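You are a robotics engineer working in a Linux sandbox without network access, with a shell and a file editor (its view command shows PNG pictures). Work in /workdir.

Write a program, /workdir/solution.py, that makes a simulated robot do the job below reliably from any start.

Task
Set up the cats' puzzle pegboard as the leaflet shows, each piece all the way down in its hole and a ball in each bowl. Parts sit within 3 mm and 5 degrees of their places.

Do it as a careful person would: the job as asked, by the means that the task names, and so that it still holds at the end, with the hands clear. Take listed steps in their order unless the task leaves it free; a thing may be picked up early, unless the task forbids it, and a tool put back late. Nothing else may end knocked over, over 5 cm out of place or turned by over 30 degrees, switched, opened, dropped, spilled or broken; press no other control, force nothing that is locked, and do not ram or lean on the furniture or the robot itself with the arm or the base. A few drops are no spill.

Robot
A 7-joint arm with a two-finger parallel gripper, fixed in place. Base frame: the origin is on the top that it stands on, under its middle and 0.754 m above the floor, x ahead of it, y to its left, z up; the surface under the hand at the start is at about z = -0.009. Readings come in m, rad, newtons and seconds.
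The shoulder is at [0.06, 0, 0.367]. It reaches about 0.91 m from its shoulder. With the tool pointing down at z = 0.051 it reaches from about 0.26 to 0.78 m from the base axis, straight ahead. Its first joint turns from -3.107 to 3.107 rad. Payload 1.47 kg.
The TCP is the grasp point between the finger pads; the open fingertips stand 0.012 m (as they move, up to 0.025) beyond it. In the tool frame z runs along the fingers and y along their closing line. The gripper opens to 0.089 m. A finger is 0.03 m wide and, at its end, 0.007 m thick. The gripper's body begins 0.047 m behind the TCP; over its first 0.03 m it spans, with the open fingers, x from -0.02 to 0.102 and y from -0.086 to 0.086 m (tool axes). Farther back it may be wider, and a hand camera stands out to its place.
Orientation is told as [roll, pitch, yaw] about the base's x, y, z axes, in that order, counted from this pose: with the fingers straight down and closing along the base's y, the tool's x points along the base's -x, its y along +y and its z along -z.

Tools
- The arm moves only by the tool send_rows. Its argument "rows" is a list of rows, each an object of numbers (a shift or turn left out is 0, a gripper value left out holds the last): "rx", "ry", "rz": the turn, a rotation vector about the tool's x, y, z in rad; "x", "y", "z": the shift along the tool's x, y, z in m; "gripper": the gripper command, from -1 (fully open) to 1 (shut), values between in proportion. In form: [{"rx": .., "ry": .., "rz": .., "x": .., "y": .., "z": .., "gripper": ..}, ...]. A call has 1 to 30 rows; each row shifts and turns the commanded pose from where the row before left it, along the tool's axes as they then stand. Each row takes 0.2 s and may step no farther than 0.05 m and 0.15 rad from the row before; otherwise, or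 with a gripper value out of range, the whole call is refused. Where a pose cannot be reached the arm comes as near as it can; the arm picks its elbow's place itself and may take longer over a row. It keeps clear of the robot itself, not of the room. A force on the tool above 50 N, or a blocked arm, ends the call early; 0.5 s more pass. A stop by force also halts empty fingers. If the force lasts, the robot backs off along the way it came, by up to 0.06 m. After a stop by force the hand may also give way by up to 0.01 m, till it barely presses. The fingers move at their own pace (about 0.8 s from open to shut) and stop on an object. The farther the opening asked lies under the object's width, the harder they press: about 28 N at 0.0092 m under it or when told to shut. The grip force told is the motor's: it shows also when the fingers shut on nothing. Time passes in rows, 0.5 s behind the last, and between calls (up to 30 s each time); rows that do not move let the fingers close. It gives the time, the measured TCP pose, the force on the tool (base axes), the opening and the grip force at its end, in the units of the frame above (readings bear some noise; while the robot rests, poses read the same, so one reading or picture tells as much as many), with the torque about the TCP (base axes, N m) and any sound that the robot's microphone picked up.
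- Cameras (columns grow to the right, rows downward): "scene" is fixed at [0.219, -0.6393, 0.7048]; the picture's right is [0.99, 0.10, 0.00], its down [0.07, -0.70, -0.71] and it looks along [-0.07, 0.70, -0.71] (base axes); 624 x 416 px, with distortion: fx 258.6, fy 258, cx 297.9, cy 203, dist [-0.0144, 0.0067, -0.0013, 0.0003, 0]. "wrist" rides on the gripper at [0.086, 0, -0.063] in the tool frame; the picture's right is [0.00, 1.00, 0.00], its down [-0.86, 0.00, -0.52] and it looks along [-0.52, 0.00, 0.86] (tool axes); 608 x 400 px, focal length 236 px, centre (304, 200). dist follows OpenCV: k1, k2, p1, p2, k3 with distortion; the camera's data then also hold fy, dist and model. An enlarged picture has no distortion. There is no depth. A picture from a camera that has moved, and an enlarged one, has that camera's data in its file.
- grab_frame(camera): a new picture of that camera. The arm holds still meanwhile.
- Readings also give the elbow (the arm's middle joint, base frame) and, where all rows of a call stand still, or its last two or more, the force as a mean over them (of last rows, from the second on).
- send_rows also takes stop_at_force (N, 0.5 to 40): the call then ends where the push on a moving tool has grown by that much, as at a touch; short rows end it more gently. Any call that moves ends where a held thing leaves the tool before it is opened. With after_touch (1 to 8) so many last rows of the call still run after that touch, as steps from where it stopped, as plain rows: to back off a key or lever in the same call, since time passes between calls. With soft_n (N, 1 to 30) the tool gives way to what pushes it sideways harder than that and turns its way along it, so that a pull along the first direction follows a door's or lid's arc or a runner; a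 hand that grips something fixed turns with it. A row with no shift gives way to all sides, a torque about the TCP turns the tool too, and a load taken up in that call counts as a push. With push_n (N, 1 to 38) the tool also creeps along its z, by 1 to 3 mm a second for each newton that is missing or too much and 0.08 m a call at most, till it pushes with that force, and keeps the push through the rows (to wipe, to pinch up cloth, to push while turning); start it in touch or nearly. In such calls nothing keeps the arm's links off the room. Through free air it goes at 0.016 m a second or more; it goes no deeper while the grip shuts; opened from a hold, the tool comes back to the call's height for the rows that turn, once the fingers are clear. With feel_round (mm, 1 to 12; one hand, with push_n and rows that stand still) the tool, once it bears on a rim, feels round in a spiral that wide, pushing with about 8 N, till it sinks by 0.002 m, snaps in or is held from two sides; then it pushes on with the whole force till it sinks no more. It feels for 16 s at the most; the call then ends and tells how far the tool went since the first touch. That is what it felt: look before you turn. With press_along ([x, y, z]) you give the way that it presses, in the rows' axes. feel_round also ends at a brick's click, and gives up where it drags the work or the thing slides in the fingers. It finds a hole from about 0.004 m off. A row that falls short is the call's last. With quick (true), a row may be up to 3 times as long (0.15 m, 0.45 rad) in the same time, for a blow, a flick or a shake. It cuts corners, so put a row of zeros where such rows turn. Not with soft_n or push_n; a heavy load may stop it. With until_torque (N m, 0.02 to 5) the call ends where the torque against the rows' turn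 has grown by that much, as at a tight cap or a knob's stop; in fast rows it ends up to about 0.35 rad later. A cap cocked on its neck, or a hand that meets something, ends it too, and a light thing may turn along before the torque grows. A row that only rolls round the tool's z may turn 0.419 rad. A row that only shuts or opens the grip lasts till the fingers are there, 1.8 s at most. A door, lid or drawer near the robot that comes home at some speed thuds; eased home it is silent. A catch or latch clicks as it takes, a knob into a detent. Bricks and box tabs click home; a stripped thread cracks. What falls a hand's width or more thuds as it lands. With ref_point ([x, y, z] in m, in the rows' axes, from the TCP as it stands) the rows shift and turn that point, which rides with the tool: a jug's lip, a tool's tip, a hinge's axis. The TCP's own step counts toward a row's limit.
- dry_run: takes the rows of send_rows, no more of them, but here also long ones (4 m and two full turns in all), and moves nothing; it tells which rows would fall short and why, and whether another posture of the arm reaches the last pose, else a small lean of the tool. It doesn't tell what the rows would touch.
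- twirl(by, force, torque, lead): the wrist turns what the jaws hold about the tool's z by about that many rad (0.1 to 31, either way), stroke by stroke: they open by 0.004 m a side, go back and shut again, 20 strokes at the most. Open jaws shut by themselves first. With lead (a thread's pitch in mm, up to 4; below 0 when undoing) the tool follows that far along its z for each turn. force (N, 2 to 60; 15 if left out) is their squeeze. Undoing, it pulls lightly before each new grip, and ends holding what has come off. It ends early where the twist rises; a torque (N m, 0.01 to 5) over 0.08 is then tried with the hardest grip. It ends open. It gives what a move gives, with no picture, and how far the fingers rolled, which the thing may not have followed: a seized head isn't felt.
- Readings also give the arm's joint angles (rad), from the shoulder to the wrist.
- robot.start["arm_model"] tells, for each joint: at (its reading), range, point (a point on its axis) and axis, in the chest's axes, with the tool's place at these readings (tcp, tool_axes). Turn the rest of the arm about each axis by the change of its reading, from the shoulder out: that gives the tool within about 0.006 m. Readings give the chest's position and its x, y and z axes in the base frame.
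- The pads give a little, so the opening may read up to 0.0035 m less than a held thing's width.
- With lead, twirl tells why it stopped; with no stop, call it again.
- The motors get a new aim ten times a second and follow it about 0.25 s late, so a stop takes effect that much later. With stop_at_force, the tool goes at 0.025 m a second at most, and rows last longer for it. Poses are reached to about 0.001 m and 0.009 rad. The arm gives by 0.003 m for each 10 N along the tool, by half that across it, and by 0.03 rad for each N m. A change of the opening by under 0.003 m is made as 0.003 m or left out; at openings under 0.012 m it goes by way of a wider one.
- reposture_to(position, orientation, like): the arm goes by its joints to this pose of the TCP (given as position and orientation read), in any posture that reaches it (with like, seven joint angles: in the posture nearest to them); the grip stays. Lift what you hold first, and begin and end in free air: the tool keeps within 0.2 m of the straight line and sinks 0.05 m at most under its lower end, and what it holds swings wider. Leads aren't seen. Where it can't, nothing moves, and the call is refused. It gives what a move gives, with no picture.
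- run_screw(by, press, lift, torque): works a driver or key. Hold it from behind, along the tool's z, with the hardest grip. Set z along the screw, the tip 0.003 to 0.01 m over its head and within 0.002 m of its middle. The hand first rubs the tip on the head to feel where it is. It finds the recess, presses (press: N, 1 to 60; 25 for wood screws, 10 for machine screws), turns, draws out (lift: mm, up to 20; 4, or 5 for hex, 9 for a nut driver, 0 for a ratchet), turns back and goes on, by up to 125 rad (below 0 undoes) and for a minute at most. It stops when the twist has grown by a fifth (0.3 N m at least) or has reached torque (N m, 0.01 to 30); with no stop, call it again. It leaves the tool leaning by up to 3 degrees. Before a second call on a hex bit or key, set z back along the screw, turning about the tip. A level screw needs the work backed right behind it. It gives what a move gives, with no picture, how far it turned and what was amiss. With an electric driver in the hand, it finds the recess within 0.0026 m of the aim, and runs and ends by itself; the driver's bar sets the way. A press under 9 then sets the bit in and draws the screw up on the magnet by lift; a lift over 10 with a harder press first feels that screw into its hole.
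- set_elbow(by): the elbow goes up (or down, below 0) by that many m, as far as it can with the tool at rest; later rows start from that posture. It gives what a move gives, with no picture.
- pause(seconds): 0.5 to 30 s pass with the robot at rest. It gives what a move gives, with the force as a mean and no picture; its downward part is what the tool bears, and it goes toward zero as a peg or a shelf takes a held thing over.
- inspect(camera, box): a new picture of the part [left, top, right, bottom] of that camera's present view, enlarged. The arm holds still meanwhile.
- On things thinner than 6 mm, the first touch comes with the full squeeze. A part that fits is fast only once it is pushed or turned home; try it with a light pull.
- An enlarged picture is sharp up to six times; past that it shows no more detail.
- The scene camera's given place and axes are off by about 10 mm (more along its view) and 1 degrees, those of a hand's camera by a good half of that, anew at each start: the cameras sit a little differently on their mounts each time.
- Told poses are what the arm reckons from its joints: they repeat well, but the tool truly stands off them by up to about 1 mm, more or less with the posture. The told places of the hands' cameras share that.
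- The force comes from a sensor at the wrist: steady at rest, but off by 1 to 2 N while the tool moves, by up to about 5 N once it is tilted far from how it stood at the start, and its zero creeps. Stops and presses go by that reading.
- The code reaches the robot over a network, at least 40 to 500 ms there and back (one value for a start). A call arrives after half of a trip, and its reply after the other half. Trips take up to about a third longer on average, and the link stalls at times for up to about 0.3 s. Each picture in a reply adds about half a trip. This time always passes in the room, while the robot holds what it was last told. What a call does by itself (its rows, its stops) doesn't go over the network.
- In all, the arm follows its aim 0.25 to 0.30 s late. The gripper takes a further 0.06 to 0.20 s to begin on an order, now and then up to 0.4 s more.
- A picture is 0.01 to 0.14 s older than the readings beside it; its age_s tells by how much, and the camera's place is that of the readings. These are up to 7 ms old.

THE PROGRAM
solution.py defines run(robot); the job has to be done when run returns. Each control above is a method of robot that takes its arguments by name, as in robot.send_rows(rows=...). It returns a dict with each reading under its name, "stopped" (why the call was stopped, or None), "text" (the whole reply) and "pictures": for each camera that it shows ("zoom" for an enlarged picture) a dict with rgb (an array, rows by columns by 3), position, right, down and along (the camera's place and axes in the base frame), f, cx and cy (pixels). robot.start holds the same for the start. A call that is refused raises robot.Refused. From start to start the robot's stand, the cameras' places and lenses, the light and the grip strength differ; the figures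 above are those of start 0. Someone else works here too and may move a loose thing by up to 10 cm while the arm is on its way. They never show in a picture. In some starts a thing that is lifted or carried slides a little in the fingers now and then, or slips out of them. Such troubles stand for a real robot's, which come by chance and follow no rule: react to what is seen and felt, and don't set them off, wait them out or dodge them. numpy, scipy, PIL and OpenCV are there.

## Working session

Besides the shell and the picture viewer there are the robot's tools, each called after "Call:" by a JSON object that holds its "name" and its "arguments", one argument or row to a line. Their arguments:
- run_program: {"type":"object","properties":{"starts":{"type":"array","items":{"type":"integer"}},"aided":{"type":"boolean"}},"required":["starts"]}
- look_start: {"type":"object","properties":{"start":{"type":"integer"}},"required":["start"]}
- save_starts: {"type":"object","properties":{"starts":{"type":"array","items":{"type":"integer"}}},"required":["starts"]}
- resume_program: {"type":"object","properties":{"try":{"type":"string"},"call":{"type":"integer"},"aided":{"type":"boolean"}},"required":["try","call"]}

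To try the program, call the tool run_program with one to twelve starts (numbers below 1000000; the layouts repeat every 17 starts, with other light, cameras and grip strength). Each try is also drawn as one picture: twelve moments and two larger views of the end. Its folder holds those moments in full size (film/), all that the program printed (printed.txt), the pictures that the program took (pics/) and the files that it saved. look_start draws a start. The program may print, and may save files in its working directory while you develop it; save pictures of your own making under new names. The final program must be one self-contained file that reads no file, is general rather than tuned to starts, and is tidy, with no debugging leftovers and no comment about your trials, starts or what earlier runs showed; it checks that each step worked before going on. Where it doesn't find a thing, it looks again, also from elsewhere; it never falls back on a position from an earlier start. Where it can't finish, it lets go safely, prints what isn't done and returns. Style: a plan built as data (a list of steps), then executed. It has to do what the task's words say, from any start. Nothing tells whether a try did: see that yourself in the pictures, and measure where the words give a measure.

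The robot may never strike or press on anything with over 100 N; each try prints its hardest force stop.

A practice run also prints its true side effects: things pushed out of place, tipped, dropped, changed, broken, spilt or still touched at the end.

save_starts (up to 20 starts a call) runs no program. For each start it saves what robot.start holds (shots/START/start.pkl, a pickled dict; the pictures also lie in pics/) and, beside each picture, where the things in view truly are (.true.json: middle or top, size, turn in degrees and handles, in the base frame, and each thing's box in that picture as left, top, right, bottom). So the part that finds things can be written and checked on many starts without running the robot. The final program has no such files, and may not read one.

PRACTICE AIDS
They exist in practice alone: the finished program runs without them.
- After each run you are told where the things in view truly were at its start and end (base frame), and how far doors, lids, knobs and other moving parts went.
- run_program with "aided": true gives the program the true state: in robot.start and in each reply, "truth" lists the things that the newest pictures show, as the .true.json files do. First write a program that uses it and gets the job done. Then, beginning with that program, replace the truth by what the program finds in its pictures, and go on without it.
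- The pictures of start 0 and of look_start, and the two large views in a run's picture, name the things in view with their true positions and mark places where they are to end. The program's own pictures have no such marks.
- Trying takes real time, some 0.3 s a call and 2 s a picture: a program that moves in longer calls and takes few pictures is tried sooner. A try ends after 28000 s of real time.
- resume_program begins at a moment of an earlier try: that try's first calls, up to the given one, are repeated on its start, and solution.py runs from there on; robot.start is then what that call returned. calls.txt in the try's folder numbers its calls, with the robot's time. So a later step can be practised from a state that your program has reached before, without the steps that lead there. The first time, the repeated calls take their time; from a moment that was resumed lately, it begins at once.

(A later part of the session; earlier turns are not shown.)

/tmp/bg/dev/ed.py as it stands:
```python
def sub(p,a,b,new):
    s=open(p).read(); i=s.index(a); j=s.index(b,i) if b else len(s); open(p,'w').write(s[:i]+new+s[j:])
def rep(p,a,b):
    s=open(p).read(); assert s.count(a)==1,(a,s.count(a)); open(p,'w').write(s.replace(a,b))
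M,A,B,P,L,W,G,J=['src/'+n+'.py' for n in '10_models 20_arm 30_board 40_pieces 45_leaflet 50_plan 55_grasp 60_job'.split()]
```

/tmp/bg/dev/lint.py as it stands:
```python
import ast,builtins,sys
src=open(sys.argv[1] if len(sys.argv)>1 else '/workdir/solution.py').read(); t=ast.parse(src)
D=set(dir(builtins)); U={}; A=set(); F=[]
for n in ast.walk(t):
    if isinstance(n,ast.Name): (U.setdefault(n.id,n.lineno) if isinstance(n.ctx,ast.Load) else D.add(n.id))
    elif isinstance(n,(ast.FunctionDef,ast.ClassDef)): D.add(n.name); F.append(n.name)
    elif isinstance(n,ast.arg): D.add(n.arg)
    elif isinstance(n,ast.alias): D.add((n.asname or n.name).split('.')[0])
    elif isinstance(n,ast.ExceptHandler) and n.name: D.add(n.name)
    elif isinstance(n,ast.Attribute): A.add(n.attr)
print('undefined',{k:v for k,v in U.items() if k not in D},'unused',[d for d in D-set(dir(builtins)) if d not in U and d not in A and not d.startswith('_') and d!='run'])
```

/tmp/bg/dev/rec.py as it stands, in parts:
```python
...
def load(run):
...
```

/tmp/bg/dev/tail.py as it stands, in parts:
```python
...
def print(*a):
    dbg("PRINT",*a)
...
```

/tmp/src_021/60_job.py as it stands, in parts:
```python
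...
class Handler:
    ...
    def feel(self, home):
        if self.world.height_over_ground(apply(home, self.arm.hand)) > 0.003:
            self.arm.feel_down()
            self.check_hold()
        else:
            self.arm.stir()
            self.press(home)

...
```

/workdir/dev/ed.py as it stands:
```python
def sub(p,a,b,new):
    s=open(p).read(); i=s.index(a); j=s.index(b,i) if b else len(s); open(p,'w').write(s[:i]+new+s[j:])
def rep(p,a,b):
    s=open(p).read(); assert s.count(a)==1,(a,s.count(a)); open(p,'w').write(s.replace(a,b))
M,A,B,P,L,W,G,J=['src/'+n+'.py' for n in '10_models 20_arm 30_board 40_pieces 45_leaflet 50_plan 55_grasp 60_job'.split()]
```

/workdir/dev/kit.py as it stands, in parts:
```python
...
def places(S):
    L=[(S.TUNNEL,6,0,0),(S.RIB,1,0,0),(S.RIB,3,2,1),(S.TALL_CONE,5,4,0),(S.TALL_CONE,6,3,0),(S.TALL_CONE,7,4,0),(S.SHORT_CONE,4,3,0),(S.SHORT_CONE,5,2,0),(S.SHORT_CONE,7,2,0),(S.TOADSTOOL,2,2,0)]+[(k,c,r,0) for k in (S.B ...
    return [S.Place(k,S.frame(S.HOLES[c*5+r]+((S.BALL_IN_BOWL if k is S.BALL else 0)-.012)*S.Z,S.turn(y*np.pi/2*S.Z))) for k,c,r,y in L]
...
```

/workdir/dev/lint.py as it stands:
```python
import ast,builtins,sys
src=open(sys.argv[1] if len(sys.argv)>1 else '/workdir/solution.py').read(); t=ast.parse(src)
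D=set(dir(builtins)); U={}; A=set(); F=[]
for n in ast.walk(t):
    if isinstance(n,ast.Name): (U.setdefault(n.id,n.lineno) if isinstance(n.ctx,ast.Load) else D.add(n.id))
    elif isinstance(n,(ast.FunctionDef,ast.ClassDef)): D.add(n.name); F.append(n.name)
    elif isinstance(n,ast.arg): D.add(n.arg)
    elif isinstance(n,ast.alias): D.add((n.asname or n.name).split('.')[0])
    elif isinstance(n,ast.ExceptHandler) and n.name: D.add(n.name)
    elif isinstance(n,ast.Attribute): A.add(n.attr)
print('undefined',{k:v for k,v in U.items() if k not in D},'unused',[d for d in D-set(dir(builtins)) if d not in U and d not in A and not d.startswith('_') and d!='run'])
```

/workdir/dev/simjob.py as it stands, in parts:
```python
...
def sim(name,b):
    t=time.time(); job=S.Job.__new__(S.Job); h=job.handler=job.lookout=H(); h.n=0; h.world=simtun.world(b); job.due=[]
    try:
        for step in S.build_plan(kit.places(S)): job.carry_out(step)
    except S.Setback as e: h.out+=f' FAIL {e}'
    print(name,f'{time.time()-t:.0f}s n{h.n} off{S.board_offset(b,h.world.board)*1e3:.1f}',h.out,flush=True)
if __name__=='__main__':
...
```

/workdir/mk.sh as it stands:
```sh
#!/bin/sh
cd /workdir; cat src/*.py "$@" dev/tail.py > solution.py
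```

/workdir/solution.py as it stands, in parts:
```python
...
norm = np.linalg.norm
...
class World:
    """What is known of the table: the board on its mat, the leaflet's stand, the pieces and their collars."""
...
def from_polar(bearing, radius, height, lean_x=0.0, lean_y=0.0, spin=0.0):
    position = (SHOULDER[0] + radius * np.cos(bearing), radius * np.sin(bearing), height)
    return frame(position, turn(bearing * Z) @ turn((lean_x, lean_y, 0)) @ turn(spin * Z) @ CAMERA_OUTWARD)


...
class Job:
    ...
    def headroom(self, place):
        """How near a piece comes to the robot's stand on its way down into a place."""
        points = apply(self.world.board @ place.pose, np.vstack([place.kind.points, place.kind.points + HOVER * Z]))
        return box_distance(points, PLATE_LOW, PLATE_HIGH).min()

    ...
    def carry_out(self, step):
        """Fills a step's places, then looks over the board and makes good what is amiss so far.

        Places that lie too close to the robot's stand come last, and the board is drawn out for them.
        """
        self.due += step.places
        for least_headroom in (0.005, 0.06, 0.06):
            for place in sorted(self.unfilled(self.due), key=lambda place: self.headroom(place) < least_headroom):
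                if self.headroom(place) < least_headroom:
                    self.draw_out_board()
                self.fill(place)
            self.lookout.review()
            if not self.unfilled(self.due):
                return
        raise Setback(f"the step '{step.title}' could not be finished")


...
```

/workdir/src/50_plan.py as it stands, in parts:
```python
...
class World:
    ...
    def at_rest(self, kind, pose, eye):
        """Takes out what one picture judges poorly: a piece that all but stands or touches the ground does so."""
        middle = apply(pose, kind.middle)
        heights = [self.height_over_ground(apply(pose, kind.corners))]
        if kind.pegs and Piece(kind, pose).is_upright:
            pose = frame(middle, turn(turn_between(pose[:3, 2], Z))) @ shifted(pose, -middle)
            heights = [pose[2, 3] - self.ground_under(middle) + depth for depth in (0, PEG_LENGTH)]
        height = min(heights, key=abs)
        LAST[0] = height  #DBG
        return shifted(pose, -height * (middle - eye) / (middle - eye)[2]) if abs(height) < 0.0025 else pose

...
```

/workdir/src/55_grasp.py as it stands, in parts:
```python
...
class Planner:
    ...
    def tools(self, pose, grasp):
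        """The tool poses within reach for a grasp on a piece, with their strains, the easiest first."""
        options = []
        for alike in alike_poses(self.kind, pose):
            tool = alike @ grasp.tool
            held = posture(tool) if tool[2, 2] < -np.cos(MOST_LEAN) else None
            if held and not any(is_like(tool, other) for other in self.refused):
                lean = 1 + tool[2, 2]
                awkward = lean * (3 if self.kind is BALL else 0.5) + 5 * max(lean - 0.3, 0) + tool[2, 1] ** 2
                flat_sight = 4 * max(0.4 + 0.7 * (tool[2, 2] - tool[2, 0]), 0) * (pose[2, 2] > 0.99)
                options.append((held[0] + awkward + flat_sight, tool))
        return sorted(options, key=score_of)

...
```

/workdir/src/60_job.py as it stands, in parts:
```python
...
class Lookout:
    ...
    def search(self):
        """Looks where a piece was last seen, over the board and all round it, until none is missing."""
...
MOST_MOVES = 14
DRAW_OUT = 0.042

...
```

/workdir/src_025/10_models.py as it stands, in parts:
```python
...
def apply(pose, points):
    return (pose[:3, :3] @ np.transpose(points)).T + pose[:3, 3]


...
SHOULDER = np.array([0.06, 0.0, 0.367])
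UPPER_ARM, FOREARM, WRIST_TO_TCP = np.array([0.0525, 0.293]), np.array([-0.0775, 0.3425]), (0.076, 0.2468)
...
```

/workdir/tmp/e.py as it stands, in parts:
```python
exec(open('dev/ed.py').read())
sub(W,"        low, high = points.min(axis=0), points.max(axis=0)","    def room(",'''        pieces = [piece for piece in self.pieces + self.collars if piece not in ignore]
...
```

```bash
cd /workdir && cat > tmp/f3.py <<'EOF'
import pickle,numpy as np,re
np.set_printoptions(suppress=True,precision=2,linewidth=220)
rows=pickle.load(open('tmp/feel.pkl','rb'))
for r in sorted([r for r in rows if r['j'][3]>3.0],key=lambda r:r['j'][5]):
    w=re.search(r'since the first touch: (\[.*?\])',r['text'])
    print('BAD' if r["lat"]>5 or r["rot"]>.04 else '   ',r['run'].replace('_start',':'),r['i'],f"lat {r['lat']:.1f} dz {r['dz']:.0f} rot {r['rot']:.2f} gap {r['gap']*1e3:.0f} t{r['t']:.0f}",r['p'][[1,3,4,5]],r['j'][1:],f"{r['span']:.3f}")
EOF
python tmp/f3.py
```

```text
    025:175 188 lat 3.2 dz -19 rot 0.04 gap 17 t9 [ 0.18  0.   -0.01  0.93] [ 0.12 -0.97  3.1  -1.2  -0.11 -0.1 ] 0.172
    025:175 326 lat 0.5 dz -11 rot 0.01 gap 22 t4 [ 0.22  0.   -0.02 -1.04] [ 0.12  0.26  3.07  0.48 -0.07  0.72] 0.195
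    022:12 778 lat 1.1 dz -11 rot 0.01 gap 22 t5 [ 0.22 -0.01 -0.01 -1.04] [ 0.12 -0.15  3.08 -0.09 -0.07  1.12] 0.192
    023:14 352 lat 1.1 dz -11 rot 0.01 gap 18 t4 [ 0.23  0.   -0.   -0.05] [ 0.11 -0.03  3.07 -0.11 -0.04  0.13] 0.171
    025:173 404 lat 0.3 dz -11 rot 0.01 gap 22 t4 [ 0.23 -0.01 -0.01 -1.05] [ 0.13 -0.27  3.04 -0.61 -0.04  1.49] 0.191
    022:10 657 lat 1.0 dz -11 rot 0.00 gap 54 t4 [ 0.22  0.    0.   -1.05] [ 0.1   0.17  3.08  0.36 -0.04  0.8 ] 0.186
BAD 032:208 52 lat 1.1 dz -11 rot 0.04 gap 18 t4 [ 0.2  -0.   -0.01  0.79] [ 0.04 -0.73  3.14 -0.64 -0.04 -0.38] 0.171
    022:2 473 lat 0.9 dz -11 rot 0.00 gap 22 t4 [ 0.23 -0.01 -0.   -1.04] [ 0.11  0.03  3.06  0.3  -0.03  0.85] 0.191
    022:7 478 lat 0.5 dz -11 rot 0.01 gap 54 t3 [ 0.22  0.01 -0.01 -1.04] [ 0.07  0.06  3.09  0.   -0.03  1.04] 0.182
    022:7 540 lat 0.6 dz -11 rot 0.00 gap 54 t3 [ 0.22 -0.01 -0.   -1.04] [ 0.08 -0.11  3.09 -0.06 -0.03  1.09] 0.184
    022:10 226 lat 1.1 dz -12 rot 0.01 gap 18 t5 [ 0.23  0.   -0.    0.34] [ 0.1   0.14  3.06  0.35 -0.03 -0.59] 0.171
    025:170 417 lat 1.1 dz -12 rot 0.01 gap 22 t4 [ 0.23  0.01 -0.    1.31] [ 0.13 -0.03  3.03 -0.45 -0.02 -1.01] 0.196
    034:366 54 lat 0.4 dz -10 rot 0.01 gap 18 t3 [ 0.24 -0.01 -0.    0.73] [ 0.13 -0.04  3.03  0.07 -0.02 -0.77] 0.196
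    022:7 584 lat 1.2 dz -11 rot 0.03 gap 53 t18 [ 0.22  0.   -0.   -1.05] [ 0.07 -0.01  3.09 -0.07 -0.02  1.09] 0.183
    025:177 236 lat 0.4 dz -11 rot 0.01 gap 22 t18 [ 0.22 -0.   -0.01 -1.05] [ 0.13  0.09  3.02  0.86 -0.02  0.45] 0.190
    034:368 362 lat 1.5 dz -12 rot 0.00 gap 40 t3 [ 0.22 -0.01 -0.01 -1.56] [ 0.05 -0.25  3.09 -0.55 -0.01  1.94] 0.173
    032:366 54 lat 0.6 dz -11 rot 0.01 gap 18 t5 [ 0.24 -0.   -0.01  0.73] [ 0.08 -0.02  3.05  0.09  0.   -0.79] 0.189
    025:176 276 lat 0.6 dz -11 rot 0.01 gap 40 t18 [ 0.23  0.01 -0.01  1.3 ] [ 0.07 -0.06  3.05  0.43  0.02 -1.6 ] 0.182
    022:7 456 lat 0.6 dz -11 rot 0.01 gap 40 t5 [ 0.22 -0.01 -0.   -1.31] [ 0.04 -0.07  3.08 -0.5   0.02  1.65] 0.175
    032:362 53 lat 1.0 dz -10 rot 0.01 gap 18 t6 [ 0.23 -0.   -0.    0.83] [ 0.07 -0.    3.06 -0.1   0.02 -0.76] 0.183
BAD 034:362 53 lat 0.6 dz -12 rot 0.04 gap 18 t18 [ 0.23  0.01 -0.    0.84] [ 0.06  0.05  3.06  0.08  0.02 -0.9 ] 0.183
    025:177 69 lat 0.4 dz -11 rot 0.00 gap 40 t3 [ 0.19 -0.   -0.   -0.79] [-0.03 -0.81  3.14 -0.88  0.03  1.35] 0.163
    032:171 52 lat 0.3 dz -11 rot 0.03 gap 18 t18 [0.24 0.01 0.   0.7 ] [ 0.08  0.09  3.04  0.22  0.03 -0.87] 0.185
    022:10 544 lat 3.9 dz -10 rot 0.01 gap 40 t7 [ 0.21 -0.03  0.01  1.6 ] [ 0.04  0.02  3.08 -0.7   0.05 -1.1 ] 0.172
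    034:171 73 lat 1.1 dz -12 rot 0.03 gap 18 t18 [0.24 0.   0.01 0.7 ] [ 0.08  0.26  3.02 -0.41  0.05 -0.42] 0.185
    034:368 157 lat 1.2 dz -12 rot 0.01 gap 40 t4 [ 0.22  0.    0.   -0.64] [-0.    0.04  3.09  0.03  0.06  0.62] 0.170
BAD 032:10 90 lat 13.0 dz -9 rot 0.05 gap 40 t5 [ 0.23 -0.   -0.   -0.61] [-0.01 -0.56  3.09 -0.08  0.07  0.66] 0.171
    024:10 121 lat 1.9 dz -16 rot 0.03 gap 40 t18 [ 0.24  0.   -0.01 -0.57] [ 0.03 -0.28  3.05  0.14  0.07  0.47] 0.181
    025:182 73 lat 1.1 dz -12 rot 0.01 gap 40 t8 [ 0.23  0.    0.   -0.62] [-0.04 -0.03  3.07 -0.01  0.12  0.63] 0.170
    023:10 363 lat 0.8 dz -12 rot 0.03 gap 40 t13 [ 0.23 -0.02  0.01 -0.6 ] [-0.1  -0.2   3.09 -0.24  0.16  0.78] 0.171
BAD 034:203 160 lat 5.3 dz -12 rot 0.01 gap 40 t12 [0.21 0.07 0.04 2.05] [-0.13 -0.68  3.13 -0.1   0.16 -2.08] 0.170
    032:173 240 lat 1.0 dz -11 rot 0.02 gap 18 t5 [ 0.17 -0.14  0.08  0.9 ] [-0.03 -0.29  3.12 -0.96  0.2  -0.08] 0.165
    034:171 151 lat 0.7 dz -14 rot 0.02 gap 40 t8 [ 0.19 -0.16  0.    1.58] [-0.08 -0.3   3.11 -1.13  0.21 -0.61] 0.160
BAD 024:12 203 lat 0.2 dz -11 rot 0.04 gap 40 t18 [0.19 0.15 0.13 2.35] [ 0.08  0.16  3.03  0.75  0.21 -3.04] 0.174
    025:177 93 lat 1.1 dz -10 rot 0.04 gap 18 t9 [ 0.17 -0.14  0.09  1.01] [-0.03 -0.2   3.12 -0.86  0.21 -0.27] 0.167
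    034:202 145 lat 1.9 dz -15 rot 0.04 gap 40 t14 [ 0.2  -0.17  0.01  1.51] [-0.07  0.02  3.08 -0.95  0.21 -0.66] 0.171
BAD 023:14 174 lat 1.2 dz -18 rot 0.07 gap 40 t11 [0.18 0.09 0.06 2.31] [-0.21 -1.04  3.15 -0.57  0.21 -2.09] 0.159
BAD 022:12 524 lat 1.4 dz -13 rot 0.04 gap 18 t8 [ 0.18 -0.13  0.12  0.94] [ 0.03  0.38  3.07 -0.77  0.21 -0.27] 0.172
    034:319 131 lat 0.8 dz -11 rot 0.00 gap 18 t4 [ 0.16 -0.14  0.1   1.07] [-0.04 -0.56  3.12 -0.94  0.22 -0.28] 0.163
    032:203 203 lat 0.9 dz -12 rot 0.01 gap 18 t18 [ 0.18 -0.14  0.11  0.98] [-0.04  0.33  3.1  -0.63  0.22 -0.4 ] 0.170
    023:3 268 lat 0.2 dz -12 rot 0.01 gap 17 t5 [ 0.19 -0.13  0.15 -2.46] [ 0.04 -0.74  3.06 -0.45  0.23  2.91] 0.179
BAD 034:362 140 lat 25.4 dz -19 rot 0.16 gap 40 t12 [ 0.2  -0.17  0.01  1.52] [-0.14  0.04  3.12 -0.8   0.24 -0.79] 0.166
BAD 024:12 196 lat 8.2 dz -9 rot 0.07 gap 40 t7 [0.19 0.14 0.13 2.34] [-0.01 -0.97  3.07  0.57  0.24 -2.88] 0.172
BAD 034:362 179 lat 1.9 dz -14 rot 0.05 gap 40 t9 [ 0.2  -0.17  0.    1.62] [-0.14 -0.12  3.12 -0.88  0.25 -0.83] 0.164
BAD 023:6 73 lat 14.2 dz -21 rot 0.08 gap 28 t9 [ 0.19  0.13  0.11 -0.89] [-0.12 -0.62  3.12  0.23  0.25  0.57] 0.172
    032:9 149 lat 2.4 dz -15 rot 0.02 gap 18 t18 [ 0.17 -0.14  0.08  1.13] [-0.09 -1.25  3.09 -1.11  0.27 -0.22] 0.164
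BAD 034:366 192 lat 6.0 dz -9 rot 0.06 gap 40 t22 [ 0.19  0.04 -0.16  1.65] [-0.4  -1.69  3.1  -1.92  0.28 -0.49] 0.000
    034:306 159 lat 1.1 dz -15 rot 0.02 gap 40 t9 [ 0.18 -0.18 -0.    1.57] [-0.15 -0.51  3.12 -1.11  0.28 -0.62] 0.156
BAD 034:366 122 lat 2.3 dz -14 rot 0.10 gap 40 t10 [ 0.19  0.02 -0.01  1.67] [-0.35 -1.63  3.08 -1.43  0.34 -0.79] 0.158
    025:173 90 lat 2.5 dz -20 rot 0.02 gap 40 t18 [ 0.17  0.14  0.1  -0.96] [-0.36 -1.12  3.16 -0.7   0.38  1.19] 0.152
BAD 032:173 164 lat 1.7 dz -16 rot 0.05 gap 40 t9 [0.17 0.16 0.12 2.19] [-0.36 -1.15  3.14 -0.63  0.41 -2.01] 0.157
    024:15 225 lat 3.7 dz -8 rot 0.02 gap 40 t13 [ 0.17 -0.29  0.17  1.5 ] [-0.06  0.66  3.06 -0.59  0.41 -0.77] 0.171
    024:15 218 lat 0.1 dz 0 rot 0.00 gap 40 t1 [ 0.17 -0.31  0.17  1.5 ] [-0.06  0.76  3.06 -0.6   0.42 -0.75] 0.170
    024:15 204 lat 1.8 dz -1 rot 0.01 gap 40 t4 [ 0.17 -0.32  0.18  1.48] [-0.08  0.77  3.06 -0.54  0.44 -0.76] 0.171
    034:366 184 lat 4.2 dz -4 rot 0.02 gap 40 t10 [ 0.19  0.01 -0.01  1.65] [-0.45 -1.47  3.1  -1.4   0.44 -0.81] 0.147
    022:15 60 lat 1.5 dz -5 rot 0.01 gap 40 t4 [ 0.17 -0.32  0.19  1.44] [-0.    0.53  3.02 -0.69  0.46 -0.61] 0.175
    024:15 200 lat 4.0 dz -2 rot 0.03 gap 40 t12 [ 0.17 -0.33  0.18  1.52] [-0.08  0.75  3.05 -0.54  0.46 -0.79] 0.171
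    024:15 214 lat 2.5 dz -8 rot 0.02 gap 40 t6 [ 0.17 -0.3   0.19  1.49] [-0.11  0.74  3.05 -0.41  0.46 -0.88] 0.171
    023:3 171 lat 0.4 dz -11 rot 0.01 gap 40 t5 [ 0.19  0.01  0.03 -0.84] [-0.46 -1.69  3.05 -1.45  0.46  1.75] 0.162
    025:176 66 lat 0.1 dz -12 rot 0.02 gap 40 t4 [0.19 0.01 0.01 2.26] [-0.49 -1.65  3.06 -1.47  0.5  -1.35] 0.160
    023:0 175 lat 3.1 dz -8 rot 0.03 gap 40 t6 [ 0.15 -0.48  0.06 -1.63] [-0.15  0.58  3.11 -0.72  0.52  2.72] 0.155
    022:2 65 lat 1.7 dz -13 rot 0.01 gap 40 t4 [ 0.14 -0.47  0.1  -1.77] [-0.16  0.46  3.12 -0.66  0.55  2.81] 0.151
    032:306 251 lat 1.9 dz -12 rot 0.01 gap 40 t4 [ 0.16 -0.34  0.03  1.49] [-0.27 -0.94  3.12 -1.19  0.61 -0.27] 0.152
    024:2 96 lat 0.6 dz -11 rot 0.01 gap 40 t21 [ 0.14 -0.34  0.08  1.35] [-0.62 -1.48  3.1  -1.43  0.98 -0.02] 0.145
    032:9 53 lat 1.3 dz -12 rot 0.01 gap 40 t6 [ 0.19 -0.01 -0.01 -0.87] [-1.15 -1.7   3.07 -1.68  1.14  1.78] 0.158
```

```bash
cd /workdir && cat dev/moves.py; python dev/moves.py 034_start362 134 146 j | cut -c1-230; python dev/moves.py 034_start366 116 126 j | cut -c1-230;  python dev/moves.py 034_start203 154 162 j | cut -c1-230; python dev/moves.py 032_start10 86 92 j | cut -c1-230
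```

```text
"""moves.py run from to : the motions of a try"""
import pickle,sys,numpy as np
np.set_printoptions(suppress=True,precision=4,linewidth=200)
s,R=pickle.load(open(f'runs/{sys.argv[1]}/rec.pkl','rb'))
for i in range(int(sys.argv[2])-1,int(sys.argv[3])):
    n,k,r=R[i]
    if n in('send_rows',):
        rows=k['rows']; tot=np.sum([[x.get(a,0) for a in('x','y','z','rx','ry','rz')] for x in rows],axis=0)
        print(i+1,len(rows),(tot*[1e3,1e3,1e3,1,1,1]).round(2).tolist(),*[f'{a[:4]}={b}' for a,b in k.items() if a not in('rows','press_along')],r['position'],r['finger_gap'],r['wrist_force'],(r['stopped'] or '')[:40], r['joint angles'] if len(sys.argv)>4 else '')
    elif isinstance(r,dict) and r.get('truth') and n=='grab_frame': print(i+1,'   T',[(t['centre'],t.get('tilt')) for t in r['truth'] if 'tunnel' in t['name']])
134 30 [-115.03, -99.05, 0.26, -0.18, 0.08, -1.65] [0.1803, -0.2532, 0.1039] 0.04 [-0.1, 0.0, -1.1]  [-0.909, -0.019, -0.218, 2.873, -0.084, 0.347, -0.279]
135 26 [-4.14, -104.95, 2.43, -0.15, -0.08, -1.42] [0.1861, -0.15, 0.0993] 0.04 [0.0, 0.1, -1.0]  [-0.843, -0.253, -0.031, 3.15, -0.628, 0.311, -0.927]
136    T [([0.169, -0.162, 0.066], 0)]
138 2 [2.94, 0.28, 7.3, 0.0, 0.0, 0.0] stop=6 [0.1867, -0.1487, 0.0911] 0.04 [-0.1, 0.1, -1.1]  [-0.908, -0.183, 0.012, 3.135, -0.726, 0.258, -0.845]
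139 11 [2.65, 0.01, 15.35, 0.0, 0.0, 0.0] stop=5 [0.1869, -0.149, 0.0867] 0.04 [-0.4, 0.8, 1.0] stopped in row 5: the force on the tool  [-0.949, -0.143, 0.035, 3.121, -0.801, 0.237, -0.785]
140 3 [0.0, 0.0, 0.0, 0.0, 0.0, 0.0] push=8 feel=2 [0.1796, -0.1247, 0.0675] 0.0396 [0.3, 0.1, -0.9]  [-0.944, -0.037, -0.009, 3.159, -0.55, 0.112, -1.131]
141    T [([0.165, -0.136, 0.059], 6)]
143 10 [-12.37, 21.82, -26.93, -0.07, -0.12, 0.08] stop=12 [0.1875, -0.1482, 0.0948] 0.0396 [0.1, 0.2, -1.2]  [-0.962, -0.225, 0.103, 3.156, -0.634, 0.258, -0.904]
146 30 [13.66, 132.35, 19.27, 0.0, 0.01, 1.84] [0.1647, -0.2806, 0.0925] 0.0396 [-0.2, 0.2, -1.0]  [-1.255, 0.07, 0.0, 2.84, -0.747, 0.229, 0.663]
116 30 [-99.92, -83.44, -15.0, -0.0, -0.0, -1.88] [0.2217, -0.1933, 0.0932] 0.0396 [0.1, -0.3, -0.1]  [-0.798, -0.054, -0.084, 3.012, -0.014, 0.182, -0.592]
117 20 [3.99, -73.42, 5.8, -0.0, -0.0, -1.23] [0.2034, -0.1219, 0.0885] 0.0396 [0.1, -0.2, -0.3]  [0.211, -0.466, -1.429, 3.1, -1.347, 0.471, -0.834]
118    T [([0.203, -0.121, 0.058], 0)]
120 2 [-0.71, 0.41, 8.06, -0.0, 0.01, -0.01] stop=6 [0.2027, -0.1224, 0.0796] 0.0396 [0.1, -0.2, -0.1]  [0.339, -0.374, -1.585, 3.082, -1.41, 0.36, -0.806]
121 11 [-0.22, -0.04, 15.16, 0.0, 0.0, 0.0] stop=5 [0.2032, -0.1223, 0.0779] 0.0396 [0.2, -0.3, -0.1] stopped in row 4: the force on the tool  [0.387, -0.354, -1.628, 3.075, -1.426, 0.337, -0.789]
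122 3 [0.0, 0.0, 0.0, 0.0, 0.0, 0.0] push=8 feel=2 [0.2009, -0.1222, 0.0638] 0.0401 [-0.3, -0.1, 4.5] stopped in row 3: it sank and bears agai [0.768, -0.314, -1.92, 3.016, -1.267, 0.339, -0.833]
123    T [([0.192, -0.115, 0.045], 28)]
125 6 [0.28, -5.33, -0.04, -0.09, -0.0, -0.0] push=6 [0.1978, -0.12, 0.0648] 0.0403 [3.3, -1.6, 7.1]  [0.796, -0.255, -2.037, 3.035, -1.611, 0.209, -0.585]
126 4 [0.0, 0.0, 0.0, 0.0, 0.0, 0.0] [0.1979, -0.12, 0.0649] 0.048 [0.5, -0.5, -0.1]  [0.796, -0.253, -2.03, 3.035, -1.585, 0.211, -0.606]
154 20 [3.1, -71.08, 5.0, -0.0, 0.0, -1.23] [0.1643, -0.1764, 0.0968] 0.0399 [-0.3, -0.5, -0.6]  [-0.812, -0.227, -0.394, 3.157, -0.421, 0.213, -1.784]
155    T [([0.168, -0.17, 0.064], 3)]
157 2 [-1.59, 0.18, 5.55, -0.0, 0.08, -0.0] stop=6 [0.1639, -0.1772, 0.0907] 0.0399 [0.0, -0.1, -0.2]  [-0.6, -0.185, -0.614, 3.131, -0.192, 0.211, -2.016]
158 1 [-0.69, -0.56, -0.3, 0.0, 0.0, 0.0] stop=6 [0.1628, -0.1775, 0.0908] 0.0399 [0.1, -0.4, -0.4]  [-0.606, -0.185, -0.614, 3.133, -0.195, 0.211, -2.018]
159 11 [-1.24, -0.03, 15.73, 0.0, 0.0, 0.0] stop=5 [0.1623, -0.178, 0.0842] 0.0399 [-1.0, -0.2, 0.0] stopped in row 7: the force on the tool  [-0.508, -0.133, -0.681, 3.128, -0.105, 0.162, -2.079]
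160 3 [0.0, 0.0, 0.0, 0.0, 0.0, 0.0] push=8 feel=2 [0.1628, -0.1727, 0.0719] 0.0399 [0.0, -0.7, 0.3] stopped in row 3: the arm was blocked (a [0.0, -0.021, -0.899, 3.1, 0.663, 0.098, -2.55]
161    T [([0.167, -0.165, 0.044], 1)]
86    T [([0.2, -0.176, 0.057], 0)]
88 2 [1.39, 0.04, 6.37, 0.0, -0.0, -0.0] stop=6 [0.2002, -0.177, 0.0817] 0.0396 [-0.3, 0.0, -0.3]  [-0.431, -0.047, -0.559, 3.084, -0.255, 0.099, 0.771]
89 11 [0.06, 0.02, 15.32, 0.0, 0.0, 0.0] stop=5 [0.2003, -0.1768, 0.0769] 0.0396 [-0.2, -0.1, -0.4] stopped in row 6: the force on the tool  [-0.365, -0.009, -0.564, 3.086, -0.084, 0.065, 0.661]
90 3 [0.0, 0.0, 0.0, 0.0, 0.0, 0.0] push=8 feel=2 [0.1924, -0.1665, 0.0682] 0.0396 [0.3, -0.4, -0.4] stopped in row 3: it sank and bears agai [-0.48, 0.044, -0.548, 3.075, -0.572, 0.052, 1.066]
91    T [([0.19, -0.164, 0.047], 5)]
```

```bash
cd /workdir && cat > tmp/f4.py <<'EOF'
import pickle,numpy as np,re,sys
sys.path[:0]=['.']
import solution as S
rows=pickle.load(open('tmp/feel.pkl','rb'))
for r in rows:
    t=S.from_polar(*r['p']); r['fl']=S.norm(t[:3,3]-0.2468*t[:3,2]-S.SHOULDER)
e=[0,.2,.21,.22,.23,.24,.25,.26,.28,.3,.35,1]
for lo,hi in zip(e,e[1:]):
    q=[r for r in rows if lo<=r['fl']<hi]
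    if q: print(lo,hi,len(q),'bad',sum(r["lat"]>5 or r["rot"]>.045 for r in q),'j4',np.percentile([r['j'][3] for r in q],[0,50,100]).round(2),[(r['run'][:3]+':'+r['run'][9:],r['i'],round(r['gap']*1e3)) for r in q if (r["lat"]>5 or r["rot"]>.045) and lo>=.23])
EOF
python tmp/f4.py; cat dev/e14.py; cat dev/simplan.py | head -30
```

```text
0 0.2 14 bad 3 j4 [2.88 3.1  3.16] []
0.2 0.21 9 bad 4 j4 [3.09 3.12 3.15] []
0.21 0.22 5 bad 1 j4 [3.08 3.11 3.13] []
0.22 0.23 19 bad 3 j4 [2.93 3.08 3.12] []
0.23 0.24 21 bad 0 j4 [2.9  3.05 3.07] []
0.24 0.25 15 bad 0 j4 [2.84 2.98 3.05] []
0.25 0.26 9 bad 0 j4 [2.82 2.93 2.99] []
0.26 0.28 35 bad 1 j4 [2.77 2.94 2.98] [('025:170', 228, 40)]
0.28 0.3 22 bad 1 j4 [2.65 2.87 2.91] [('022:5', 477, 10)]
0.3 0.35 80 bad 2 j4 [2.64 2.76 2.85] [('034:366', 76, 18), ('034:366', 212, 28)]
0.35 1 120 bad 2 j4 [1.51 2.3  2.66] [('025:172', 129, 40), ('022:16', 136, 15)]


def run(robot):
    job = Job(robot)
    job.prepare()
    job.carry_out(build_plan(job.places)[0])
    print("done")
import os; os.environ['OPENBLAS_NUM_THREADS']='1'
import sys,time,itertools; sys.path[:0]=['.','dev']
import solution as S, kit, numpy as np
def first(w,kind,moves,here):
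    pl=S.Planner(w,kind); nr=0
    for tr in itertools.islice(moves(pl),60):
        there=next(S.routes(w,here,tr.pick.above,S.hand_points(round(tr.pick.opening*1e3))),None)
        if there and S.carrying_way(w,tr): return tr,nr
        pl.refuse(tr.drop if there else tr.pick); nr+=1
    return None,nr
if __name__=='__main__':
  t=time.time(); print([len(S.grasps(k)) for k in S.KINDS],time.time()-t)
  for n in map(int,sys.argv[1:]):
    w=kit.world(S,n); loose=list(w.pieces); here=S.from_polar(0,.35,.25); out=''; T=time.time()
    for pl in kit.places(S):
        t=time.time(); seat=w.board@pl.pose
        tr,nr=first(w,pl.kind,lambda p:p.moves([p for p in loose if p.kind is pl.kind],seat),here)
        if nr: out+=f" refused{nr}"
        if tr: here=tr.drop.above
        if tr is None: out+=f' {pl.kind.name[:3]}:NONE({time.time()-t:.0f}s)'; continue
        lean=np.degrees(np.arccos(-tr.pick.tool[2,2]*.999999))
        if tr.seat is not seat: out+=' VIA'
        if tr.cost>.5: out+=f' {pl.kind.name[:3]}:{tr.grasp.cost:.1f}+{tr.pick.cost:.1f}+{tr.drop.cost:.1f}@{lean:.0f}({time.time()-t:.0f}s)'
        loose.remove(tr.piece); tr.piece.pose=seat
    print(n,f'{time.time()-T:.0f}s',out,flush=True)
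```

```bash
cd /workdir && export OMP_NUM_THREADS=1 OPENBLAS_NUM_THREADS=1; python dev/check.py 034 | cut -c1-150; for r in 171 306 314 202; do echo == $r; grep -E "haul|board moved|board off" runs/034_start$r/log.txt | cut -c1-110; done
```

```text
171 L1 OK  board 46.0mm 0.2deg worst xy/z/deg [0.7 0.3 0.2]  calls 492 setbacks 1 transfers 18 short 1
202 L15 OK  board 41.1mm -3.2deg worst xy/z/deg [0.8 0.3 0.4]  calls 481 setbacks 0 transfers 17 short 1
203 L16 OK  board 39.1mm -1.1deg worst xy/z/deg [0.9 0.7 0.1]  calls 469 setbacks 0 transfers 17 short 0
306 L0 OK  board 37.8mm -2.6deg worst xy/z/deg [0.8 0.7 0.3]  calls 488 setbacks 0 transfers 18 short 0
314 L8 OK  board 41.9mm -2.0deg worst xy/z/deg [0.7 0.3 0.4]  calls 437 setbacks 0 transfers 17 short 0
319 L13 OK  board 42.7mm -4.0deg worst xy/z/deg [1.1 0.7 0.2]  calls 632 setbacks 0 transfers 22 short 0
356 L16 OK  board 0.8mm -0.0deg worst xy/z/deg [0.9 0.3 0.2]  calls 462 setbacks 2 transfers 18 short 3
362 L5 OK  board 39.6mm -3.4deg worst xy/z/deg [0.9 0.3 0.4]  calls 525 setbacks 0 transfers 18 short 0
366 L9 OK  board 38.0mm -1.4deg worst xy/z/deg [0.9 0.7 0.3]  calls 601 setbacks 2 transfers 22 short 0
368 L11 OK  board 0.4mm 0.1deg worst xy/z/deg [1.  0.3 0.4]  calls 498 setbacks 0 transfers 16 short 0
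== 171
[113] board off goal 42.0
[122] haul [ 32.5 -26.6   0. ] [ 28.5 -25.    1.2] [-5.1  3.4 -2.3] None
[123] haul [ 36.5 -28.3   0. ] [ 28.7 -24.9   1.1] [-12.7   6.8   5.9] None
[124] haul [ 40.2 -30.    0. ] [ 35.3 -28.3   1.6] [-8.8  3.6  3.5] None
[125] haul [ 35.3 -28.3   0. ] [ 35.  -28.1   1.3] [-2.9 -0.6  0.7] None
[134] board moved [-0.8  0.2  0. ] 0.005
[134] board off goal 1.9
[161] board moved [ 0.8 -2.2  0. ] 0.009
== 306
[130] haul [ 31.3 -28.    0. ] [ 25.2 -22.3   1.2] [-9.4  8.   4.9] None
[131] haul [ 37.4 -33.7   0. ] [ 31.3 -27.8   1.7] [-8.8  9.6  5.2] None
[132] haul [ 37.4 -33.9   0. ] [ 31.4 -27.8   1.6] [-9.3  8.5  2.8] None
[133] haul [ 31.4 -27.8   0. ] [ 31.3 -27.7   0.7] [-2.3 -1.  -0.5] None
[141] board moved [-3.1  2.6  0. ] 0.044
[141] board off goal 4.3
== 314
[100] haul [41.6 -6.1  0. ] [34.6 -5.1  0.9] [-6.4  0.9 -3.4] None
[101] haul [48.5 -7.1  0. ] [34.9 -5.3  0.6] [-15.7   4.5   5.2] None
[102] haul [55.2 -7.9  0. ] [44.2 -6.4  0.6] [-13.9   2.8   5. ] None
[103] haul [44.2 -6.4  0. ] [43.7 -6.1  0.4] [-1.4 -2.3  0. ] None
[111] board moved [-2.6  0.1  0. ] 0.036
[111] board off goal 0.4
== 202
[110] haul [ 26.8 -32.3   0. ] [ 21.3 -26.9   1.7] [-5.   5.7 -0.4] None
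[111] haul [ 32.4 -37.7   0. ] [ 21.8 -27.3   1.5] [-13.   12.5   5.8] None
[112] haul [ 37.4 -42.7   0. ] [ 29.6 -34.9   1.2] [-9.6 11.   5.4] None
[113] haul [ 29.6 -34.9   0. ] [ 29.2 -34.9   0.4] [-2.8  0.5  1.1] None
[121] board moved [-3.1  3.5  0. ] 0.059
[124] board off goal 1.4
```

```bash
cd /workdir && export OMP_NUM_THREADS=1 OPENBLAS_NUM_THREADS=1; cp -r src src_034; python - <<'EOF'
exec(open('dev/ed.py').read())
rep(J,"DRAW_OUT = 0.042","DRAW_OUT = 0.039")
rep(W,"if abs(height) < 0.0025 else pose","if -0.005 < height < 0.0025 else pose")
rep(G,"""                options.append((held[0] + awkward + flat_sight, tool))""","""                folded = 25 * max(0.24 - norm(apply(tool, -WRIST_TO_TCP[1] * Z) - SHOULDER), 0)
                options.append((held[0] + awkward + flat_sight + folded, tool))""")
EOF
./mk.sh; sed -i 's/if tr.cost>.9 or how==.s.: s.out+=f" {/fl=S.norm(S.apply(tr.drop.tool,-.2468*S.Z)-S.SHOULDER)\n        if tr.cost>.9 or how=="s" or fl<.235: s.out+=f" {fl:.3f}{/; s/ off{S.board_offset(b,h.world.board)\*1e3:.1f}//' dev/simjob.py; sed -n 14,20p dev/simjob.py; (timeout 570 python dev/simjob.py "[0:20]" 0.025 > tmp/a.txt 2>&1 &  timeout 570 python dev/simjob.py "[20:39]" 0.025 > tmp/b.txt 2>&1; wait); cat tmp/a.txt tmp/b.txt | cut -c1-220
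```

```text
    def bring(s,tr,how):
        fl=S.norm(S.apply(tr.drop.tool,-.2468*S.Z)-S.SHOULDER)
        if tr.cost>.9 or how=="s" or fl<.235: s.out+=f" {fl:.3f}{'SL-'*(how=='s')}{tr.piece.kind.name[:3]}:{tr.cost:.1f}@{np.degrees(np.arccos(-tr.pick.tool[2,2]*.999999)):.0f}"
        if how=='s': s.world.move_board(tr.drop.tool@S.inverse(tr.pick.tool)@s.world.board)
        else: tr.piece.pose=tr.seat; s.n+=1
def sim(name,b):
    t=time.time(); job=S.Job.__new__(S.Job); h=job.handler=job.lookout=H(); h.n=0; h.world=simtun.world(b); job.due=[]
0 18s n16  0.288SL-wav:0.3@0 0.234arc:0.9@30
1 6s n16  0.469wav:0.9@20 0.446paw:1.1@40 0.592rat:0.9@32
171 14s n16  0.285SL-wav:0.3@0 0.234arc:0.9@30 0.318sho:0.9@10
2 19s n16  0.237arc:1.7@40 0.313sho:0.9@20
206 7s n16 
3 10s n16  0.245wav:1.4@20
4 8s n16  0.460sho:1.0@20 0.456paw:1.4@40 0.582rat:1.1@32
327 5s n16 
208 20s n16  0.204arc:2.4@20
5 5s n16 
175 9s n16 
328 5s n16  0.293SL-wav:0.3@0
379 21s n16  0.225arc:1.7@30 0.310sho:0.9@20
6 6s n16 
363 7s n16  0.428sho:0.9@20
177 12s n16 
7 11s n16  0.237wav:1.7@30 0.222rat:1.0@0
8 8s n16  0.434paw:1.1@40 0.580rat:0.9@32
314 14s n16  0.260wav:1.2@10 0.261SL-wav:1.1@0 0.241arc:1.0@30
9 5s n16 
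366 19s n16  0.284SL-wav:0.3@0 0.231arc:0.9@20
10 20s n16  0.295wav:3.2@40 0.218rat:1.1@0
11 8s n16  0.457sho:1.0@20 0.432paw:1.2@40 0.578rat:1.0@32
215 25s n16  0.258arc:1.9@20 0.235wav:0.4@0
368 10s n16  0.244wav:1.6@30 0.226rat:0.9@0
12 12s n16  0.236arc:1.2@20
182 10s n16  0.245wav:1.8@30 0.224rat:0.9@0
318 20s n16  0.241arc:1.8@40 0.309sho:1.0@20
200 6s n16  0.271SL-wav:0.8@0
13 5s n16 
184 5s n16 
14 13s n16  0.260arc:1.0@20
15 7s n16  0.301SL-wav:0.3@0 0.232arc:0.5@20
66 8s n16  0.427sho:0.9@20
185 9s n16  0.460sho:1.0@20 0.434paw:1.2@40 0.581rat:1.0@32
1018 10s n16  0.228arc:1.0@20
16 6s n16  0.442paw:1.1@40 0.589rat:0.9@32
203 5s n16  0.275SL-wav:0.6@0
356 9s n16  0.494wav:1.1@20 0.436paw:2.0@45 0.598rat:1.2@32
```

```bash
cd /workdir && export OMP_NUM_THREADS=1 OPENBLAS_NUM_THREADS=1; cat > tmp/h.py <<'EOF'
import sys,pickle; sys.path[:0]=['.','dev']
import solution as S, kit, numpy as np, simtun
for i,(b,L) in enumerate(pickle.load(open('tmp/variants.pkl','rb'))):
    b=b.copy(); b[2,3]=.02
    job=S.Job.__new__(S.Job); job.lookout=type('L',(),{'world':S.World(b)})
    h=sorted((round(job.headroom(p)*1e3),p.kind.name[:3]) for p in kit.places(S))[:2]
    if h[0][0]<60: print(i,[l[0] for l in L][:5],len(L),h)
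EOF
python tmp/h.py; sed 's/(0.005, 0.06, 0.06)/(0.03, 0.06, 0.06)/' solution.py > tmp/s2.py; cp solution.py tmp/s1.py; cp tmp/s2.py solution.py; (timeout 570 python dev/simjob.py "[0:20]" 0.025 > tmp/a.txt 2>&1 &  timeout 570 python dev/simjob.py "[20:39]" 0.025 > tmp/b.txt 2>&1; wait); cp tmp/s1.py solution.py; cat tmp/a.txt tmp/b.txt | grep SL | cut -c1-220
```

```text
0 [0, 34, 51, 68, 85] 11 [(-7, 'arc'), (81, 'sho')]
2 [171] 1 [(-5, 'arc'), (73, 'sho')]
3 [2, 172, 308, 342, 376] 5 [(41, 'arc'), (66, 'wav')]
4 [206, 325, 359, 393] 4 [(35, 'arc'), (60, 'wav')]
5 [3, 173, 207, 309, 326] 9 [(41, 'arc'), (54, 'wav')]
8 [208, 395] 2 [(27, 'arc'), (56, 'wav')]
10 [175, 209, 345] 3 [(34, 'arc'), (59, 'wav')]
11 [328, 362] 2 [(-1, 'arc'), (92, 'sho')]
12 [379] 1 [(40, 'arc'), (66, 'wav')]
13 [6, 176, 210, 312, 329] 8 [(7, 'arc'), (62, 'wav')]
15 [177, 211, 313, 330, 347] 7 [(10, 'arc'), (62, 'wav')]
16 [7] 1 [(37, 'wav'), (56, 'arc')]
18 [314] 1 [(5, 'arc'), (46, 'wav')]
19 [9, 213, 315, 332, 349] 6 [(16, 'arc'), (60, 'wav')]
20 [366] 1 [(-1, 'arc'), (85, 'sho')]
21 [10, 214, 316, 333, 350] 7 [(37, 'wav'), (43, 'arc')]
23 [215] 1 [(16, 'arc'), (63, 'wav')]
24 [368] 1 [(33, 'arc'), (44, 'wav')]
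25 [12, 216, 335, 352, 369] 6 [(23, 'arc'), (58, 'wav')]
26 [182, 301] 2 [(39, 'arc'), (46, 'wav')]
27 [318] 1 [(34, 'arc'), (70, 'wav')]
28 [200, 302, 319, 336, 370] 6 [(0, 'arc'), (57, 'wav')]
31 [14, 388] 2 [(15, 'arc'), (62, 'wav')]
32 [15, 83, 100, 202, 219] 6 [(-1, 'arc'), (92, 'sho')]
35 [1018] 1 [(34, 'arc'), (64, 'wav')]
37 [203, 305, 373] 3 [(-6, 'arc'), (71, 'wav')]
0 21s n16  0.288SL-wav:0.3@0 0.234arc:0.9@30
171 15s n16  0.285SL-wav:0.3@0 0.234arc:0.9@30 0.318sho:0.9@10
208 7s n16  0.273SL-wav:0.6@0
328 5s n16  0.293SL-wav:0.3@0
6 5s n16  0.279SL-wav:0.5@0
177 4s n16  0.270SL-wav:0.9@0
314 11s n16  0.260wav:1.2@10 0.261SL-wav:1.1@0 0.241arc:1.0@30
9 5s n16  0.283SL-wav:0.5@0
366 23s n16  0.284SL-wav:0.3@0 0.231arc:0.9@20
215 5s n16  0.272SL-wav:0.7@0
12 7s n16  0.271SL-wav:0.8@0
200 6s n16  0.271SL-wav:0.8@0
14 5s n16  0.272SL-wav:0.8@0
15 6s n16  0.301SL-wav:0.3@0 0.232arc:0.5@20
203 5s n16  0.275SL-wav:0.6@0
```

```bash
cd /workdir && ls runs/034_start171 runs/034_start171/film; cat runs/034_start171/printed.txt | tail -5
```

```text
runs/034_start171:
calls.txt
film
film.png
log.txt
pics
printed.txt
rec.pkl
solution.py

runs/034_start171/film:
00_0s.png
01_26s.png
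02_54s.png
03_93s.png
04_144s.png
05_180s.png
06_234s.png
07_295s.png
08_374s.png
09_489s.png
10_612s.png
11_719s.png
[109] PRINT The wavy rib: the fingers met something on their way to it.
[492] PRINT All 16 pieces sit where the leaflet shows them.
```

View /workdir/runs/034_start171/film.png

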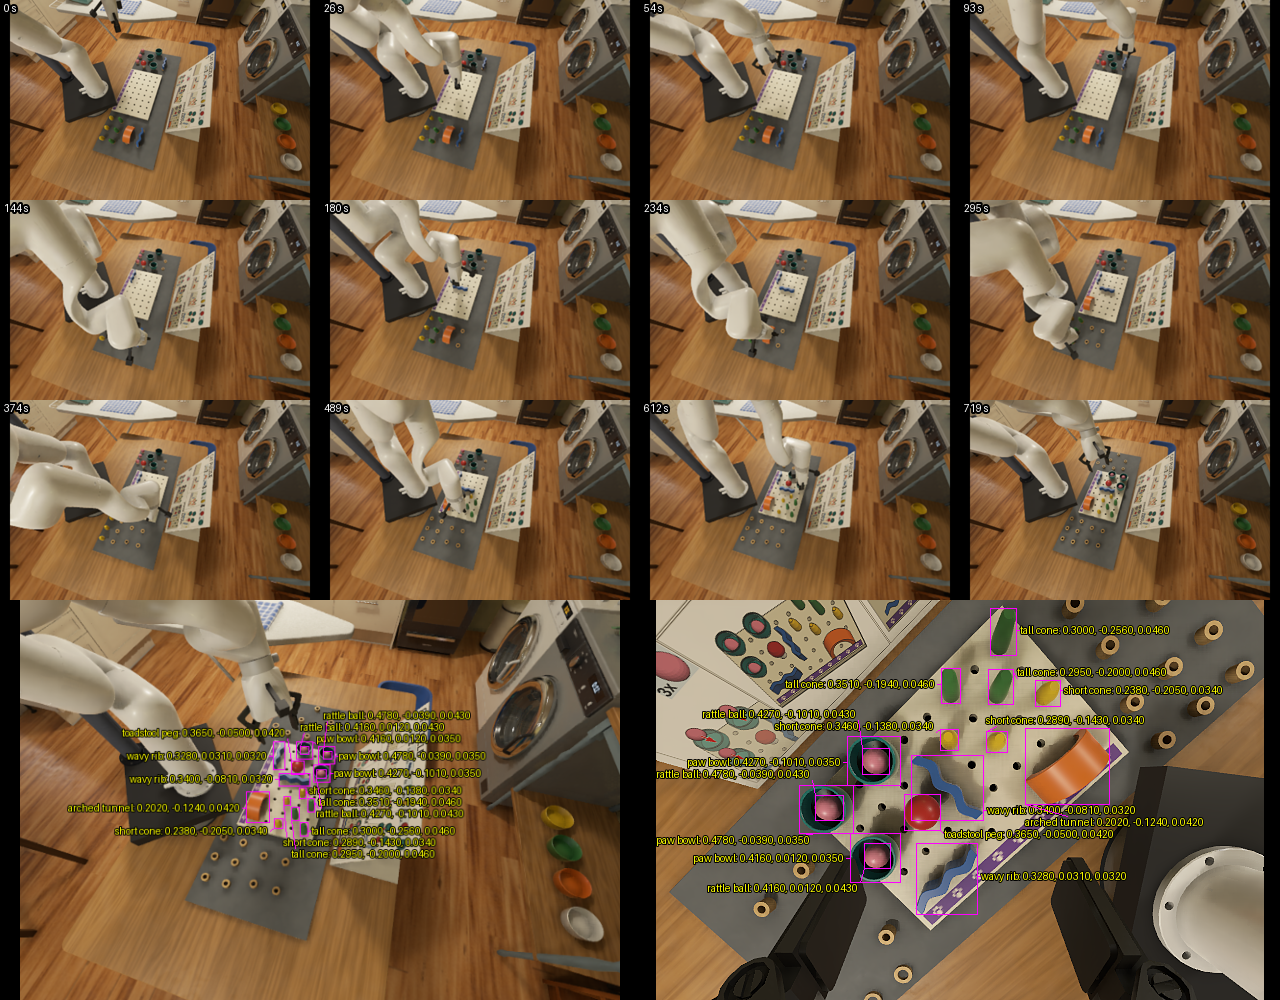

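```bash
cd /workdir && ./mk.sh dev/e14.py && python dev/lint.py
```

```text
undefined {} unused []
```

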